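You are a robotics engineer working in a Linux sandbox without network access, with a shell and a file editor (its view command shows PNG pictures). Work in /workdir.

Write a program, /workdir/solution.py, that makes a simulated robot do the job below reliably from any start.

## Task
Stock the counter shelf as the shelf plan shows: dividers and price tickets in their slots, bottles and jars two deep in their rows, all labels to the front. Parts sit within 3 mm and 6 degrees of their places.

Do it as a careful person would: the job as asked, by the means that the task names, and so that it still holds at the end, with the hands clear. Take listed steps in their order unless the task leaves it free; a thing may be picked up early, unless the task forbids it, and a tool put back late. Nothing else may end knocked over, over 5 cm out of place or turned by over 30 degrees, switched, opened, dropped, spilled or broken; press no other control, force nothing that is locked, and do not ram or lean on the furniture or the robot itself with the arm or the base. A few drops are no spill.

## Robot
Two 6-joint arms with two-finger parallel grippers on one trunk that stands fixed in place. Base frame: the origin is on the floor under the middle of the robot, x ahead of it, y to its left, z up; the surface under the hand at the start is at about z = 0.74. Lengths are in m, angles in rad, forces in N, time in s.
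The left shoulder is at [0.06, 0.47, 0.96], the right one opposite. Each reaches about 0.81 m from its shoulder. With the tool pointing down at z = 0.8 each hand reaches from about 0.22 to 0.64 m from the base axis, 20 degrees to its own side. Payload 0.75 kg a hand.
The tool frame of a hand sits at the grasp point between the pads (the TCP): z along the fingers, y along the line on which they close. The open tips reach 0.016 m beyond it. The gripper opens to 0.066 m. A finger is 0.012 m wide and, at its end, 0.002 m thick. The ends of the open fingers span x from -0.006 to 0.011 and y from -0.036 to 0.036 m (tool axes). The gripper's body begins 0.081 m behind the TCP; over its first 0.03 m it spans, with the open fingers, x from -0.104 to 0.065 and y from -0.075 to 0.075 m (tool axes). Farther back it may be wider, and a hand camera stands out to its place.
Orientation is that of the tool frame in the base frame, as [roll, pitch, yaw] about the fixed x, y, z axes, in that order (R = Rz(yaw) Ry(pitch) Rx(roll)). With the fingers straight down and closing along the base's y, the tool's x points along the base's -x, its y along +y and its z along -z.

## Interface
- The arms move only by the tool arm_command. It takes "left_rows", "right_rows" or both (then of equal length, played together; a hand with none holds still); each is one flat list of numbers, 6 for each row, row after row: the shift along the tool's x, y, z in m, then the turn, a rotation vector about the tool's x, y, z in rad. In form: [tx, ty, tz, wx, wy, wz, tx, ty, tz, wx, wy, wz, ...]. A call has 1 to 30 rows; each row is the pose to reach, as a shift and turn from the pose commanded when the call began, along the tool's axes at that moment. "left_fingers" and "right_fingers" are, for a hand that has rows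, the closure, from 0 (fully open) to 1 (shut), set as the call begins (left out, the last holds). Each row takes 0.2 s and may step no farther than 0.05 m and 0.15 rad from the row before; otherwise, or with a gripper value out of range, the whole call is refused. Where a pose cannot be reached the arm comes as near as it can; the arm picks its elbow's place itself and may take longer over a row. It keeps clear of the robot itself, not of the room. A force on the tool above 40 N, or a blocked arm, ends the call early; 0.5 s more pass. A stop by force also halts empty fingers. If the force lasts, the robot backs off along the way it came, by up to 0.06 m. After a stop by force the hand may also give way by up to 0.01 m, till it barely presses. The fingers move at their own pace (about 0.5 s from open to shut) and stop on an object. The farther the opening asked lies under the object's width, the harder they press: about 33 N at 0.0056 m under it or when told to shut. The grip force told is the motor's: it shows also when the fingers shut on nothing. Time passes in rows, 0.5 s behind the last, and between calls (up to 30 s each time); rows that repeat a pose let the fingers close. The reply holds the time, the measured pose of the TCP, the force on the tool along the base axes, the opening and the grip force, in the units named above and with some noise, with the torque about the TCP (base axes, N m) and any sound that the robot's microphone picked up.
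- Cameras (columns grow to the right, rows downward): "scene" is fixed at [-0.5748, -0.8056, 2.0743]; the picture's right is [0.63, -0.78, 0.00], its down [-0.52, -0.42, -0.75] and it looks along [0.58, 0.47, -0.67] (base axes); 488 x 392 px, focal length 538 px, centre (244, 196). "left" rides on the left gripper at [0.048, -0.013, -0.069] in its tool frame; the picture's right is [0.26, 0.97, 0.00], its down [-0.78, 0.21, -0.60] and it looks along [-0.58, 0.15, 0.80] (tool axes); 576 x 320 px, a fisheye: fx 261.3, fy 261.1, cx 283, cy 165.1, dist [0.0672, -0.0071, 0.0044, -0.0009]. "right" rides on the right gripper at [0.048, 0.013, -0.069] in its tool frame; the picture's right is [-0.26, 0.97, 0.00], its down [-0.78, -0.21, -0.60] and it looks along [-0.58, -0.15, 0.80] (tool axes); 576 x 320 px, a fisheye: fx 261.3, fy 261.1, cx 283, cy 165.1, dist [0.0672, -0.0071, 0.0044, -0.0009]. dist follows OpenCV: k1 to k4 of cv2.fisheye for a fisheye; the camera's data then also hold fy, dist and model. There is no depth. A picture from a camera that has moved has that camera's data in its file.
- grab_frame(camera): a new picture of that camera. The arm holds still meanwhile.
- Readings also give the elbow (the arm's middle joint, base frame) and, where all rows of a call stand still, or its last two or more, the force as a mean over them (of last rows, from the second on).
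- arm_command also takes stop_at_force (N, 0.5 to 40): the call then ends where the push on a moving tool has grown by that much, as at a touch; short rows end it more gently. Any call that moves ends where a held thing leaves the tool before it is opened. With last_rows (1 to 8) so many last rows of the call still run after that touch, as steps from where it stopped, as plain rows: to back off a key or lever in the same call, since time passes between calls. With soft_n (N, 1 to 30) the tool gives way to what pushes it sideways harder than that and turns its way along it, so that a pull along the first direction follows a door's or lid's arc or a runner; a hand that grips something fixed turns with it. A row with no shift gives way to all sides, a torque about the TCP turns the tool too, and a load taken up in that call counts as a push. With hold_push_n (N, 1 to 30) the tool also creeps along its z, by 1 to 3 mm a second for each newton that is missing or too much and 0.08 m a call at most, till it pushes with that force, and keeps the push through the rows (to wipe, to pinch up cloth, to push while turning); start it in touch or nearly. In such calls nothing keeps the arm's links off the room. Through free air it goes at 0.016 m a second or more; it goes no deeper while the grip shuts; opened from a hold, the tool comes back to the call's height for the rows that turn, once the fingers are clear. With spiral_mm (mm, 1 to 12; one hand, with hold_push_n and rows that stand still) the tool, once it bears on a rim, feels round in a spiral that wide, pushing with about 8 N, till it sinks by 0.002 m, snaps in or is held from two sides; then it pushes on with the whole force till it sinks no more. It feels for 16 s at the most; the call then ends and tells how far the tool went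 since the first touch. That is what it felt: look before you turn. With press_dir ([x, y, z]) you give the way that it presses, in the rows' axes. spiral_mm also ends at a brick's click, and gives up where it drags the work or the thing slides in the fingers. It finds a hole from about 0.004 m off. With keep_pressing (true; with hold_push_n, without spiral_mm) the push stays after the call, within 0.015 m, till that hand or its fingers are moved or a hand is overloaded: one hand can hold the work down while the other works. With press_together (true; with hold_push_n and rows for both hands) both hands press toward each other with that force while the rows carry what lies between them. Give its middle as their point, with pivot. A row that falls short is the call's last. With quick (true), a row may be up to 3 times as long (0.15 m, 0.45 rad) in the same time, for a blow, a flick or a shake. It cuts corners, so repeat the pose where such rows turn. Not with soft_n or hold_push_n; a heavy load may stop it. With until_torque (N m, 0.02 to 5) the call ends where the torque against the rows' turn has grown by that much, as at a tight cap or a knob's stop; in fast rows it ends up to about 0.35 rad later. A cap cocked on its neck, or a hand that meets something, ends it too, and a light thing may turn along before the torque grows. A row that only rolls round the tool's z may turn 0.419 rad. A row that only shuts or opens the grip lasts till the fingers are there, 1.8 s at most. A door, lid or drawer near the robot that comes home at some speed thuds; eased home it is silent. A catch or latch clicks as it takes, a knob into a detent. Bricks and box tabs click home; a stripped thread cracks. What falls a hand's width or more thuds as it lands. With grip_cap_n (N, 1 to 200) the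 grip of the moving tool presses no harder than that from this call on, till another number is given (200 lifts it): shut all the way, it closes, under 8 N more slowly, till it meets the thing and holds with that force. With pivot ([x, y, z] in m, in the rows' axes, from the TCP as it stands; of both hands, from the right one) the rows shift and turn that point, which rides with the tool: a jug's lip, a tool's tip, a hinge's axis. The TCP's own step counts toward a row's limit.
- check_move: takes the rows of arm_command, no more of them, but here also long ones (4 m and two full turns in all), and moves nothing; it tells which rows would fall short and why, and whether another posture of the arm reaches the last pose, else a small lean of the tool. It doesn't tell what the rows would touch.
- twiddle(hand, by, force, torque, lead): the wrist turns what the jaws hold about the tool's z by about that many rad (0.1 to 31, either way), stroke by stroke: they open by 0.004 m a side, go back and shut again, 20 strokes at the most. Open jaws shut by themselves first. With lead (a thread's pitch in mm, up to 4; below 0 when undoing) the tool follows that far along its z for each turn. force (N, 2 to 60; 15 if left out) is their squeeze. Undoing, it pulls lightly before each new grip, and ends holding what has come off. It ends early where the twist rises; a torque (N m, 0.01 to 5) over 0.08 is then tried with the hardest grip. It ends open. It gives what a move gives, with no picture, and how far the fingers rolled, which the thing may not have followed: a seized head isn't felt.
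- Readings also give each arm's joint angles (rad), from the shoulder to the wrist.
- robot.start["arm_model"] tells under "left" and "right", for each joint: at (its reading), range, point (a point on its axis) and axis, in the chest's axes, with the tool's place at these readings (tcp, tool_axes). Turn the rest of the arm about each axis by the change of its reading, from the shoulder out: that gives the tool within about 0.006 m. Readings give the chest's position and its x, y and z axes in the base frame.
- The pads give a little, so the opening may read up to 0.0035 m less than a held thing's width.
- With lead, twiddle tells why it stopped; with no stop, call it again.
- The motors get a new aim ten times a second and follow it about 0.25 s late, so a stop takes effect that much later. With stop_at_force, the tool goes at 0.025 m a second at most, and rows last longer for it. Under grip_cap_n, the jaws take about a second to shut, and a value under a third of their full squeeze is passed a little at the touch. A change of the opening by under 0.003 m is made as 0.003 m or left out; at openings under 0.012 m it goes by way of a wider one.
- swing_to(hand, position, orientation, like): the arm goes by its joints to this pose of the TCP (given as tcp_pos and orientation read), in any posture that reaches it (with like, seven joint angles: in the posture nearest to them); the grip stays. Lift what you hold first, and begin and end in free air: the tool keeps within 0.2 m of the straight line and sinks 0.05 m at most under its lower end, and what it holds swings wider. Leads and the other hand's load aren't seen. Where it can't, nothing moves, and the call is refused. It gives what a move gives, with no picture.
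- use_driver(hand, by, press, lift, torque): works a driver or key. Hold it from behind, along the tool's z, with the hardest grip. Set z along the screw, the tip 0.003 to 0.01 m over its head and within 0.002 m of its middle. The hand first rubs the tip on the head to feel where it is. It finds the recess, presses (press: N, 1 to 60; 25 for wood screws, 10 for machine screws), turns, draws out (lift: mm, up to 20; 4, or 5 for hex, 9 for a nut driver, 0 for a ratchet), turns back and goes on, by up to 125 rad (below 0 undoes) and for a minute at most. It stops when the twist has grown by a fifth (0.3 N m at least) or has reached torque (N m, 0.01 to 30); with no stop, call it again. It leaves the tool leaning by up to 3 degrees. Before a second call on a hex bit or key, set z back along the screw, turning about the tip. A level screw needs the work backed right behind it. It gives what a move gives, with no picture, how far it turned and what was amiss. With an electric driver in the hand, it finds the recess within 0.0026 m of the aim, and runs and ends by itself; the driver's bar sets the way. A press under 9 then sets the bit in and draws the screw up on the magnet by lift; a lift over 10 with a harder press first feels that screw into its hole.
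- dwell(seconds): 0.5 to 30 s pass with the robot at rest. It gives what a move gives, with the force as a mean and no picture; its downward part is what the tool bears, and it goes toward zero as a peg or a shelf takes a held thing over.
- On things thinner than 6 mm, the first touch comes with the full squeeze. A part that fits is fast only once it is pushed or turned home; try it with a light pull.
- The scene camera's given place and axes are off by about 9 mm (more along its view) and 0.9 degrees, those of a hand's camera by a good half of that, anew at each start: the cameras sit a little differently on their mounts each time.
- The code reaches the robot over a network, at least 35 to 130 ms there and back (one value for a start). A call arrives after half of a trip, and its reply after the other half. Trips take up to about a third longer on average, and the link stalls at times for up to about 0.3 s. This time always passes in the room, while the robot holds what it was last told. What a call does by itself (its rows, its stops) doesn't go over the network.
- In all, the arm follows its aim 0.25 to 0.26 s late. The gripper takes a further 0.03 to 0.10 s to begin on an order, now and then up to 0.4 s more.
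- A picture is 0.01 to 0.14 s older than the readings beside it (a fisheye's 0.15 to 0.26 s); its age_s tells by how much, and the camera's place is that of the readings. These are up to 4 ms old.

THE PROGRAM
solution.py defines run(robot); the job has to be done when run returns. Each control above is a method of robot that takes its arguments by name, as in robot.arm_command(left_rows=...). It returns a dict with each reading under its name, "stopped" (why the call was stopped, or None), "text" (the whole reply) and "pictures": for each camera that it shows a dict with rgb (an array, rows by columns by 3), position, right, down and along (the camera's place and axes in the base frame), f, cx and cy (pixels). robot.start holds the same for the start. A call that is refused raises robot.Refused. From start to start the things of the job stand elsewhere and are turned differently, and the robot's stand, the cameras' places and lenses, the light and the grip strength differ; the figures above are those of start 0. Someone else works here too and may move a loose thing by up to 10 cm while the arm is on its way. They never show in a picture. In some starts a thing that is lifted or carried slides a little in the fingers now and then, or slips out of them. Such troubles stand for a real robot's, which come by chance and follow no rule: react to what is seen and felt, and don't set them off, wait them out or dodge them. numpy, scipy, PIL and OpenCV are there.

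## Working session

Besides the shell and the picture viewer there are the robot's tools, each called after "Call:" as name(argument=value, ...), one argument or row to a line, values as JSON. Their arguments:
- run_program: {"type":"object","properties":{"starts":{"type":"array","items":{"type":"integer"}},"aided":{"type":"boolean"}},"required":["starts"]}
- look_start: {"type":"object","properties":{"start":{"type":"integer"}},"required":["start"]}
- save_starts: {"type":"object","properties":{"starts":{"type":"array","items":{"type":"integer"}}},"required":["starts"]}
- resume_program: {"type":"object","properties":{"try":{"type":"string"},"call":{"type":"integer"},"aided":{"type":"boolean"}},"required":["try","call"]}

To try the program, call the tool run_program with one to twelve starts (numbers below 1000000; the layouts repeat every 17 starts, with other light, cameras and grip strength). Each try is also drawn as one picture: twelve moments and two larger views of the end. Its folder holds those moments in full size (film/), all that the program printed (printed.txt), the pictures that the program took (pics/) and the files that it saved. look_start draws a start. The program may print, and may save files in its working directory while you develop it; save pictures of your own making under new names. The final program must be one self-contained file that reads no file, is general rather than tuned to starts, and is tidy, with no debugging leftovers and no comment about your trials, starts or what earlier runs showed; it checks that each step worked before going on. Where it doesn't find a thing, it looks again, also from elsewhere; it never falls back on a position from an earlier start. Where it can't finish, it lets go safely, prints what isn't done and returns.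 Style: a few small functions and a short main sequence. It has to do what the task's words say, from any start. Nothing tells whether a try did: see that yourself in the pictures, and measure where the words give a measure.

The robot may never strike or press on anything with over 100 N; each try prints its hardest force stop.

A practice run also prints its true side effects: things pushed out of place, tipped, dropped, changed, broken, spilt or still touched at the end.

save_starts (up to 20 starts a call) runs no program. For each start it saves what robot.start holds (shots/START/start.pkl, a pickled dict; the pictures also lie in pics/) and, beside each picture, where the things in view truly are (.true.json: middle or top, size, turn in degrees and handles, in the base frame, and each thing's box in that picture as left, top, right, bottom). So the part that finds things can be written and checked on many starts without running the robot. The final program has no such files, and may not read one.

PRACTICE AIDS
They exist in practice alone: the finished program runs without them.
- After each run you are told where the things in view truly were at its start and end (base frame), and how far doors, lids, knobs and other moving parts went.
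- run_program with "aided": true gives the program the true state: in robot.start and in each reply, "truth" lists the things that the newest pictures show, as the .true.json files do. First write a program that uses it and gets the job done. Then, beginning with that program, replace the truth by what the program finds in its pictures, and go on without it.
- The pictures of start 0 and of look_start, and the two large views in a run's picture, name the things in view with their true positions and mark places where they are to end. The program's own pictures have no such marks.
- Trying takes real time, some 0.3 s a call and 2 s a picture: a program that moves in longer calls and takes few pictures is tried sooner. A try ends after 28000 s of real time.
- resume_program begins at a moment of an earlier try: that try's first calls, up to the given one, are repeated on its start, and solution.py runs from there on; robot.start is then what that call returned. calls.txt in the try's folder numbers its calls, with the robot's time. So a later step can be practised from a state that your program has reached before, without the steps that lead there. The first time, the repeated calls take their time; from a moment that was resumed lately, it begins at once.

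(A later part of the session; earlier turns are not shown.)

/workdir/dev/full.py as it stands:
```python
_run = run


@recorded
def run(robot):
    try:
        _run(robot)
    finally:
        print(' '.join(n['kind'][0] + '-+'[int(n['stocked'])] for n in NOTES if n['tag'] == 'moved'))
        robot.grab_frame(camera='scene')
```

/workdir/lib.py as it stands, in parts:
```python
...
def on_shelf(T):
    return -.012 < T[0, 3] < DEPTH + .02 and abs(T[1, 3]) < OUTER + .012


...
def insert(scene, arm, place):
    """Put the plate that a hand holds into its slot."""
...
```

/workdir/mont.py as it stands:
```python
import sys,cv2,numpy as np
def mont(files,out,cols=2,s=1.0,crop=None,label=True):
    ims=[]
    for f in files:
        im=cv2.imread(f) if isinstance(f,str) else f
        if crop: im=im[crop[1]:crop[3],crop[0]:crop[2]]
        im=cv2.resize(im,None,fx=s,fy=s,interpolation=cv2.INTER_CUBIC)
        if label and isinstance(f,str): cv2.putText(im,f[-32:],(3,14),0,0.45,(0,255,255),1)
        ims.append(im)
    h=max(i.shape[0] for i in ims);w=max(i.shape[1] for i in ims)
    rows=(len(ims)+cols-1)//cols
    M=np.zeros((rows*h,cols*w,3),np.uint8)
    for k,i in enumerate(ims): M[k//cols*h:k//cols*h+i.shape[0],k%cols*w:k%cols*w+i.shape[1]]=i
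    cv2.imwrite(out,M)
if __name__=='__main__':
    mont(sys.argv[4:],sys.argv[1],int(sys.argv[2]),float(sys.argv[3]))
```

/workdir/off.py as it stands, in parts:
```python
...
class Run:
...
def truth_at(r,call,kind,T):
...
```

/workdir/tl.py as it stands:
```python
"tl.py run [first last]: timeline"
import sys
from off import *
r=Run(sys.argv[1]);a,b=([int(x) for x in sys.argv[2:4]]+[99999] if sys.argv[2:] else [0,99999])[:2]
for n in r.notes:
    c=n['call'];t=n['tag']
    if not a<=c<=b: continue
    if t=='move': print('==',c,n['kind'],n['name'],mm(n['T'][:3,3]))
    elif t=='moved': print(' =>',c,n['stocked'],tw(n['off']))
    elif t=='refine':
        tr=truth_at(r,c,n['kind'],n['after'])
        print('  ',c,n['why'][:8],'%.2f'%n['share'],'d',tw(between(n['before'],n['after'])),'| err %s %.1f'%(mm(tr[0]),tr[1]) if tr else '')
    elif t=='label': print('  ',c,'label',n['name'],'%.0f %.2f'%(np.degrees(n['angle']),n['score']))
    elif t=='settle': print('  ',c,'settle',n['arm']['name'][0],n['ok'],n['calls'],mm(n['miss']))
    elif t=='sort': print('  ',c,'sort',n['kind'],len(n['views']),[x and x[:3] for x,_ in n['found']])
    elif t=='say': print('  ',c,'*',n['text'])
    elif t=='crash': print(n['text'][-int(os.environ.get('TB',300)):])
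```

```bash
cd /workdir; export OMP_NUM_THREADS=1 OPENBLAS_NUM_THREADS=1; python3 tl.py 025_start127 780 1200 | grep -v settle | cut -c1-160 | head -70; cat runs/025_start127/printed.txt | head; for d in runs/025_* runs/023_*; do echo -n "$d "; tail -1 $d/calls.txt | cut -c1-20 | tr '\n' ' '; head -4 $d/printed.txt | tr '\n' '|' | cut -c1-200; echo; done
```

```text
   783 set_down 0.88 d 1.7 -1.8 0.5/0.0 0.0 -0.0 | err -0.6 -1.4 0.5 0.4
   783 label coriander -4 0.80
 => 783 True 1.4 -1.6 0.5/-0.0 0.0 -4.6
== 783 Jar tandoori 55.4 2.2 859.3
   783 * pick r tilt 50 heading 66 cam under
   787 take 0.89 d 0.4 0.2 0.3/0.0 0.0 -0.0 | err -69.4 -4.2 -2.4 13.0
   796 inspect 0.80 d -0.0 0.1 0.1/-0.0 -0.0 0.0 | err -0.8 -0.2 1.5 0.0
   796 label tandoori -1 0.93
   804 set_down 0.85 d 0.1 0.1 1.3/-0.0 0.0 -0.0 | err -0.8 -0.4 1.3 0.1
   804 label tandoori 0 0.78
 => 804 True 0.4 0.2 1.3/-0.0 0.0 0.1
   823 review 0.71 d 0.1 -0.2 0.3/-0.1 -0.1 -0.2 | err 0.1 -1.3 0.3 -0.3
   823 review 0.77 d -0.1 -0.2 0.2/-0.3 -0.0 -0.2 | err 0.1 0.6 0.4 0.1
   823 review 0.81 d 0.2 -0.2 0.2/-0.1 -0.0 -0.0 | err -0.2 0.3 0.4 0.0
   823 review 0.75 d -0.1 -0.3 0.1/-0.3 0.1 0.1 | err -0.3 0.8 0.3 0.1
   823 review 0.82 d -0.4 0.1 0.2/-0.0 0.1 0.0 | err -0.5 -0.8 0.7 -3.6
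   823 review 0.82 d 0.8 0.5 -0.3/0.0 -0.0 -0.0 | err -0.5 -0.9 0.3 -3.7
   823 review 0.77 d 0.4 -0.3 0.0/0.0 0.1 0.0 | err -0.2 -0.3 0.7 -1.0
   823 review 0.69 d -0.0 -0.1 0.2/-0.0 0.0 0.0 | err -0.3 -0.8 1.0 -2.1
   823 review 0.76 d -0.3 -0.2 0.3/-0.0 -0.0 0.0 | err -70.0 -6.1 -2.4 12.1
   823 review 0.77 d 0.1 -0.0 -0.1/0.0 0.0 0.0 | err -0.1 0.6 0.8 0.5
   823 review 0.81 d 0.1 -0.3 0.2/-0.0 -0.0 0.0 | err -0.4 0.5 1.4 1.0
   823 review 0.20 d 0.0 0.0 -0.0/0.0 0.0 0.0 | err 0.9 -5.0 -2.7 12.1
   823 review 0.79 d 0.1 -0.2 0.1/-0.0 0.0 -0.0 | err -70.4 1.2 1.1 1.9
   823 review 0.79 d 0.0 -0.1 0.2/-0.0 -0.0 0.0 | err -0.9 0.3 1.4 0.8
== 823 Bottle coriander 124.5 157.1 966.3
   823 * pick l tilt 60 heading -2 cam over
   828 take 1.00 d -1.1 0.6 -0.4/-0.0 0.0 -0.0 | err 0.1 0.2 -0.1 -3.7
   836 inspect 0.86 d -1.2 -0.4 0.9/0.0 0.0 -0.0 | err -0.5 0.3 1.0 -3.1
   836 label coriander 2 0.94
   844 set_down 0.81 d 0.2 -0.6 1.1/0.0 0.0 -0.0 | err -1.6 -0.8 1.1 -3.0
   844 label coriander 1 0.66
 => 844 True 0.8 -0.6 1.1/0.0 0.0 1.0
   848 sort Jar 1 []
   852 sort Jar 2 []
   854 sort Jar 3 []
   857 sort Jar 4 []
   860 sort Jar 5 []
   863 sort Jar 1 []
   865 sort Jar 2 []
   867 sort Jar 3 []
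   869 sort Jar 4 []
   871 sort Jar 5 []
Not done: 1 of the 6 jars.
D+ D+ D+ D+ T+ T+ T+ T+ B+ B- B- B+ B- B+ B+ J+ J+ J+ J+ J+ J+ B+ B- B+ J+ B+
runs/025_start119 738 1664.2 s grab_fr D+ D+ D+ D+ T+ T+ T+ T+ B- B+ B+ B- B- B- B+ B- B+ J+ J+ J+ J+ J+ J+|

runs/025_start120 604 1328.7 s grab_fr D+ D+ D+ D+ T+ T+ T+ T+ B- B+ B+ B+ B+ J+ J+ J+ J+ J+ J+|

runs/025_start122 695 1528.3 s grab_fr D+ D+ D+ D+ T+ T+ T+ T+ B+ B+ B+ B- B+ J+ J+ J+ J- J+ J+ J+ B+|

runs/025_start125 763 1692.3 s grab_fr 630 right arm has stopped: stopped in row 10 (right hand): t|D+ D+ D+ D+ T+ T+ T+ T+ B- B+ B- B+ B+ B+ J+ J+ J+ J+ J+ J- J- J+ J+|

runs/025_start126 799 1791.6 s grab_fr D- D+ D+ D+ D+ T+ T+ T+ T+ B- B- B+ B+ B- B- B+ B- B- B+ J+ J+ J+ J+ J+ J+|

runs/025_start127 874 1990.3 s grab_fr Not done: 1 of the 6 jars.|D+ D+ D+ D+ T+ T+ T+ T+ B+ B- B- B+ B- B+ B+ J+ J+ J+ J+ J+ J+ B+ B- B+ J+ B+|

runs/025_start129 887 2110.0 s grab_fr 241 right arm has stopped: out of reach|D+ D+ D+ D- D+ T+ T+ T+ T+ B+ B- B+ B- B- B+ B- B- B+ J+ J+ J+ J+ J+ J+ B- B+|

runs/025_start130 757 1826.3 s grab_fr D+ D+ D+ D+ T+ T+ T+ T+ B+ B+ B- B+ B- B+ J+ J- J- J+ J+ J+ J+ J+|

runs/025_start133 689 1572.2 s grab_fr D+ D+ D+ D+ T+ T+ T+ T+ B+ B+ B- B+ B- B+ J+ J+ J+ J+ J- J+ J+|

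runs/025_start135 626 1430.9 s grab_fr D+ D+ D+ D+ T+ T+ T+ T+ B+ B+ B+ B+ J+ J+ J+ J+ J+ J+|

runs/025_start146 943 2165.5 s grab_fr D+ D+ D+ D+ T+ T+ T+ T+ B+ B- B- B- B- B+ B- B+ B- B- B- B+ J- J+ J+ J- J+ J+ J+ J+ B- B+|

runs/025_start147 769 1806.8 s grab_fr D+ D+ D+ D+ T+ T+ T+ T+ B+ B+ B- B- B+ B- B- B+ J- J+ J+ J+ J+ J+ J+ J+ J+|

runs/023_start102 832 1862.6 s grab_fr D+ D+ D+ D+ T+ T+ T+ T+ B+ B+ B- B+ B- B- B+ J+ J- J- J+ J+ J+ J- J+ J+ J+|

runs/023_start103 814 1686.2 s grab_fr 598 right arm has stopped: stopped in row 12 (right hand): t|621 right arm has stopped: stopped in row 10 (right hand): t|643 right arm has stopped: stopped in row 7 (right hand): th|D+ D+ D+ D+ T+ T+

runs/023_start104 722 1679.5 s grab_fr D+ D+ D+ D+ T+ T+ T+ T+ B+ B- B+ B+ B- B- B+ J+ J+ J+ J+ J+ J+|

runs/023_start106 788 1749.2 s grab_fr D+ D+ D+ D+ T+ T+ T+ T+ B- B+ B+ B+ B- B- B+ J+ J+ J+ J+ J+ J+|

runs/023_start107 863 1806.6 s grab_fr 399 left arm has stopped: stopped in row 11 (left hand): the|D+ D+ D+ D+ T+ T+ T+ T+ B+ B+ B+ B- B+ J+ J- J- J- J- J- J- J+ J+ J+ J+ J+ B+ B+|

runs/023_start109 845 1833.8 s grab_fr D+ D+ D+ D+ T+ T+ T+ T+ B- B+ B- B+ B- B+ B- B+ J- J+ J+ J+ J+ J- J+ J+|

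runs/023_start111 733 1583.1 s grab_fr D+ D+ D+ D+ T+ T+ T+ T+ B- B+ B+ B+ B- B- B+ J- J- J+ J+ J+ J+ J+ J+|

runs/023_start112 990 2237.7 s grab_fr 120 divider is not seen where it should be|D+ D- D+ D+ D+ T+ T+ T+ T+ B+ B- B- B+ B- B+ B- B- B- B+ J+ J- J- J+ J+ J+ J+ J+|

runs/023_start113 1016 2250.4 s grab_f 518 coriander bottle is not seen where it should be|839 left arm finds no place to look from|841 left arm finds no place to look from|Not done: 1 of the 6 jars.|

runs/023_start114 846 1909.5 s grab_fr D+ D+ D+ D+ T+ T+ T+ T+ B+ B- B+ B- B+ B- B+ J- J- J- J- J+ J+ J+ J+ J+ J+|

runs/023_start115 785 1692.2 s grab_fr 142 right arm has stopped: out of reach|D+ D+ D- D+ D+ T+ T+ T+ T+ B+ B- B+ B- B+ B- B+ J+ J- J+ J+ J+ J+ J+|

runs/023_start117 807 1794.7 s grab_fr D+ D+ D+ D+ T- T+ T+ T+ T+ B+ B+ B+ B- B+ J- J- J+ J+ J+ J+ J+ J+ B+|
```

```bash
cd /workdir; export OMP_NUM_THREADS=1 OPENBLAS_NUM_THREADS=1; cat > tmp/d6.py <<'E'
"blend of propagated and read yaw"
import sys;sys.path.insert(0,'/workdir')
from off import *
D={}
for g in sys.argv[1].split(','):
  for d in sorted(glob.glob('/workdir/runs/'+g)):
    r=Run(d);why=None;insp=None
    for n in r.notes:
        if n['tag']=='refine': why=n['why']
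        if n['tag']=='label':
            tr=truth_at(r,n['call'],n['kind'],n['T'])
            if not tr or np.linalg.norm(tr[0])>.008: continue
            if why=='inspect': insp=(n['angle'],n['score'],tr[1])
            if why=='set_down' and on_shelf(n['T']) and insp: D.setdefault(n['kind'],[]).append((tr[1],np.degrees(n['angle']),n['score'],np.degrees(insp[0]),insp[1],insp[2]))
for k,v in D.items():
    v=np.array(v);print(k,len(v),'prior mean %.1f sd %.1f'%(v[:,0].mean(),v[:,0].std()),np.percentile(v[:,0],[0,2,10,50,90,98,100]).round(1))
    for lo,hi in (0,.55),(.55,.7),(.7,.8),(.8,.9),(.9,1):
        w=v[(v[:,2]>lo)&(v[:,2]<=hi)]
        if len(w): e=w[:,0]+w[:,1];print('  score',lo,len(w),'read err mean %.1f sd %.1f'%(e.mean(),e.std()),'prior sd %.1f'%w[:,0].std(),' blend .7 sd %.1f'%(w[:,0]+.7*w[:,1]).std(),' .5 sd %.1f'%(w[:,0]+.5*w[:,1]).std())
    w=v[(v[:,4]>.72)&(abs(v[:,3])<10)];print('  inspect: read err sd %.1f'%(w[:,5]+w[:,3]).std(),'prior at insp sd %.1f'%w[:,5].std(),'final prior sd %.1f'%w[:,0].std(),'with insp corr',[round((w[:,0]+c*w[:,3]).std(),2) for c in(0,.3,.5,.7,1)])
E
python3 tmp/d6.py '023*,025*'
```

```text
Bottle 165 prior mean -1.1 sd 2.1 [-14.3  -5.7  -2.9  -1.1   0.7   3.2   8.9]
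  score 0 9 read err mean 5.8 sd 81.8 prior sd 1.1  blend .7 sd 57.2  .5 sd 40.7
  score 0.55 10 read err mean -1.1 sd 1.2 prior sd 1.2  blend .7 sd 1.0  .5 sd 0.9
  score 0.7 29 read err mean -1.5 sd 1.1 prior sd 1.3  blend .7 sd 0.8  .5 sd 0.8
  score 0.8 102 read err mean -1.4 sd 1.0 prior sd 2.1  blend .7 sd 1.0  .5 sd 1.2
  score 0.9 14 read err mean -0.9 sd 1.0 prior sd 3.7  blend .7 sd 1.2  .5 sd 1.8
  inspect: read err sd 2.3 prior at insp sd 1.6 final prior sd 1.7 with insp corr [np.float64(1.66), np.float64(1.37), np.float64(1.45), np.float64(1.72), np.float64(2.33)]
Jar 124 prior mean 0.2 sd 1.3 [-4.2 -3.6 -1.2  0.2  1.3  3.   4.3]
  score 0 36 read err mean -11.2 sd 80.0 prior sd 1.4  blend .7 sd 56.0  .5 sd 40.0
  score 0.55 33 read err mean 0.2 sd 1.3 prior sd 1.1  blend .7 sd 1.1  .5 sd 1.0
  score 0.7 27 read err mean 0.5 sd 0.8 prior sd 1.2  blend .7 sd 0.7  .5 sd 0.8
  score 0.8 27 read err mean 0.6 sd 0.6 prior sd 1.4  blend .7 sd 0.6  .5 sd 0.8
  score 0.9 1 read err mean 1.0 sd 0.0 prior sd 0.0  blend .7 sd 0.0  .5 sd 0.0
  inspect: read err sd 1.7 prior at insp sd 1.1 final prior sd 1.2 with insp corr [np.float64(1.24), np.float64(1.1), np.float64(1.16), np.float64(1.33), np.float64(1.72)]
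```

```bash
cd /workdir; export OMP_NUM_THREADS=1 OPENBLAS_NUM_THREADS=1; python3 build.py dev/rec.py dev/common.py dev/full.py; cp -r src tmp/src_026; python3 -c "import solution" && echo ok; cat build.py; sed -n 75,200p src/e_things.py
```

```text
ok
"""build.py [dev files...]: lib.py = src/*; solution.py = src/* (+ dev files)"""
import sys,glob
src=''.join(open(f).read() for f in sorted(glob.glob('/workdir/src/*.py')))
open('/workdir/lib.py','w').write(src)
if sys.argv[1:]==['final']: open('/workdir/solution.py','w').write(src)
elif sys.argv[1:]: open('/workdir/solution.py','w').write(src+'\n'+'\n'.join(open('/workdir/'+f).read() for f in sys.argv[1:]))
    @classmethod
    def grasps(cls):
        """Tool poses with the pads on the two faces, just under the top, and a cost for each."""
        heading, tilt, roll, shift = lattice((0, np.pi), np.radians(np.arange(0, 76, 5)), (0, np.pi), cls.SHIFTS).T
        R = aim(heading, tilt, roll)
        return pose(np.outer(shift * np.cos(heading), X) - .013 * Z - R @ PAD, R), .2 * abs(tilt - .4) + .5 * abs(shift) / cls.LENGTH

    def off(self, place):
        """How far it is from sitting in a slot, as a share of what is allowed; the slot itself guides it sideways and lengthwise."""
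        twist = min(between(np.array(self.ways(place)), self.T), key=np.linalg.norm)
        return abs(twist / (.008, .008, .004, .2, .1, .1)).max()

    def outline(self):
        """Corners (x, 0, z), clockwise as seen from the front."""
        arc = np.linspace(0, np.pi / 2, 4 if self.ROUND else 1)
        right = np.c_[self.LENGTH / 2 - self.ROUND * (1 - np.sin(arc)), 0 * arc, -self.ROUND * (1 - np.cos(arc))]
        right = np.vstack([right, (self.LENGTH / 2, 0, -self.HEIGHT)])
        return np.vstack([right[::-1] * (-1, 1, 1), right])

    def edges(self, eye):
        """Seen from the side, the outline of the face; seen from above, both edges of the top and the ends."""
        corners, out, frontal = self.outline(), [], abs(eye[1]) > .55 * np.linalg.norm(eye)
        ahead = np.roll(corners, -1, 0)
        normals = np.cross(unit(ahead - corners), Y)
        facing = ((eye - corners) * normals).sum(1) > 0
        for k, (a, b, normal) in enumerate(zip(corners, ahead, normals)):
            count = int(np.linalg.norm(b - a) / .004) + 1
            for side in (1, -1):
                shift, face_shows = Y * side * self.THICK / 2, side * eye[1] > self.THICK / 2
                if face_shows and frontal:
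                    out.append(edge(a + shift, b + shift, count, -normal, self.face_step(normal, side)))
                elif face_shows and facing[k]:
                    out.append(edge(a + shift, b + shift, count, -side * Y, LIGHTER if normal[2] > .7 else ANY))
                elif (face_shows or facing[k]) and not frontal:
                    out.append(edge(a + shift, b + shift, count, -normal if face_shows else -side * Y))
            if facing[k] != facing[k - 1] and not frontal:
                out.append(edge(a - Y * self.THICK / 4, a + Y * self.THICK / 4, 3, -normal - normals[k - 1]))
        return np.vstack(out)

    @classmethod
    def candidates(cls, view, middle, span, z):
        """Poses, best first, at which the view shows a pale strip like this part's top edge."""
        size, gap, length = int(span * 2000), int(cls.THICK * 1000) + 1, int((cls.LENGTH - cls.ROUND) * 1000)
        red, _, blue, free = cv2.split(view.from_above(middle, span, z))
        layers = cv2.merge([np.log(blue + 10) - .6 * np.log(red + 10), np.float32(blue > .8 * red), free])
        found = []
        for yaw in np.arange(-90, 90, 1.5):
            M = cv2.getRotationMatrix2D((size / 2, size / 2), yaw, 1)
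            shade, pale, free = cv2.split(cv2.blur(cv2.warpAffine(layers, M, (size, size)), (5, 3)))
            ridge = np.minimum(shade - np.roll(shade, gap, 0), shade - np.roll(shade, -gap, 0)).clip(-.05, .15) / .15
            ridge *= pale * cv2.erode(free, np.ones((2 * gap + 1, 1)))
            beyond = cv2.blur(ridge, (14, 1)).clip(0)
            score = cv2.blur(ridge, (length, 1)) - .3 * (np.roll(beyond, length // 2 + 14, 1) + np.roll(beyond, -length // 2 - 14, 1))
            for v, u in np.argwhere((score > .4) & (score == cv2.dilate(score, np.ones((15, 31))))):
                xy = cv2.invertAffineTransform(M) @ (u, v, 1) / 1000 + middle[:2] - span
                found.append((score[v, u], upright(*xy, z, np.radians(yaw))))
        out = []
        for _, T in sorted(found, key=lambda f: -f[0]):
            if all((abs(between(other, T)[:2]) > (.8 * cls.LENGTH, .012)).any() for other in out):
                out.append(T)
        return out

    def colours(self, views, solids, depths):
        """Logarithms of the colours that show on the top edge (depth 0) or on the faces, against each view's brightness."""
        out = [np.zeros((1, 3))]
        for view in views:
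            eye = apply(inv(self.T), view.T[:3, 3])
            points = apply(self.T, lattice(np.linspace(-.44, .44, 25) * self.LENGTH, [any(depths) * np.sign(eye[1]) * self.THICK / 2], -np.array(depths)))
            if abs(eye[1]) > .1 * eye[2] or not any(depths):
                out.append(np.log(sample(view.rgb, view.project(points[view.shows(points, solids)])) + 10) - np.log(view.brightness))
        return np.vstack(out)


class Divider(Plate):
    LENGTH, THICK, HEIGHT, ROUND, STORED, SHELVED = .124, .004, .064, .014, .810, .820
    COUNT, ALIKE, SOUGHT_AT, SPREAD = 4, 4, (-.05, .32, .8), (.08, .08, 0)
    GRIPPED, OPENING, SUNK, DIP, INSET, SHIFTS = .003, .024, .014, .09, .0038, (0, -.015, -.03, -.042)
    SEEN_FROM = (-.3, -.4, 1), (-.6, .5, 1), (-.8, -.6, 1), (0, 0, 1), (-1, 0, 1)

    def places(self):
        return [upright(.0898, y, self.SHELVED) for y in DIVIDER_SLOTS]

    @staticmethod
    def face_step(normal, side):
        return DARKER

    def ways(self, place):
        return [place, place @ upright(0, 0, 0, np.pi)]

    def identify(self, views, solids):
        top, face = (np.median(self.colours(views, solids, depths), 0) for depths in ([0], (.007, .012, .02)))
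        return top[2] > top[0] - .05 and face.mean() + .1 < top.mean() < .35 and face.mean() < -.12 and face[2] > face[0] - .4


class Ticket(Plate):
    LENGTH, THICK, HEIGHT, ROUND, STORED, SHELVED = .060, .005, .048, 0, .796, .818
    COUNT, ALIKE, SOUGHT_AT, SPREAD = 4, 1, (-.09, 0, .79), (.04, .18, 0)
    GRIPPED, OPENING, SUNK, DIP, INSET, SHIFTS = .004, .018, .012, .13, .006, (.01, 0, -.01, -.02)
    SEEN_FROM = (-.8, -.1, 1), (-1, .1, .6), (-.4, 0, 1), (-.8, -.6, 1), (-.8, .6, 1)
    # The logarithms of red to green and of green to blue in each header, against the white top edge.
    HEADERS = {'coriander': (-.04, -.05), 'tandoori': (.55, .1), 'herb': (-.17, .21), 'cheese': (.18, .46)}

    def places(self):
        return [upright(.0098, TICKET_SLOTS[self.name], self.SHELVED, -np.pi / 2)]

    @staticmethod
    def face_step(normal, side):
        return (0, -.3, -.7) if normal[2] > .7 and side < 0 else ANY

    def edges(self, eye):
        header = edge((-.027, -.0025, -.017), (.027, -.0025, -.017), 10, -Z, (0, .3, .7))
        return np.vstack([super().edges(eye)] + [header] * int(eye[1] < -.4 * eye[2]))

    def identify(self, views, solids):
        self.T = self.T @ upright(0, 0, 0, np.pi * (self.T[0, 1] < 0))
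        top, header = np.median(self.colours(views, solids, [0]), 0), self.colours(views, solids, (.005, .009, .013))
        header = np.median(header[header.min(1) <= np.median(header.min(1))], 0) - top
        self.name = min(self.HEADERS, key=lambda name: np.linalg.norm(np.diff(header) + self.HEADERS[name]))
        self.dev = header, top  # DEV
        return top.mean() > .1 and top[2] > top[0] - .22 and header.min() < -.6
```

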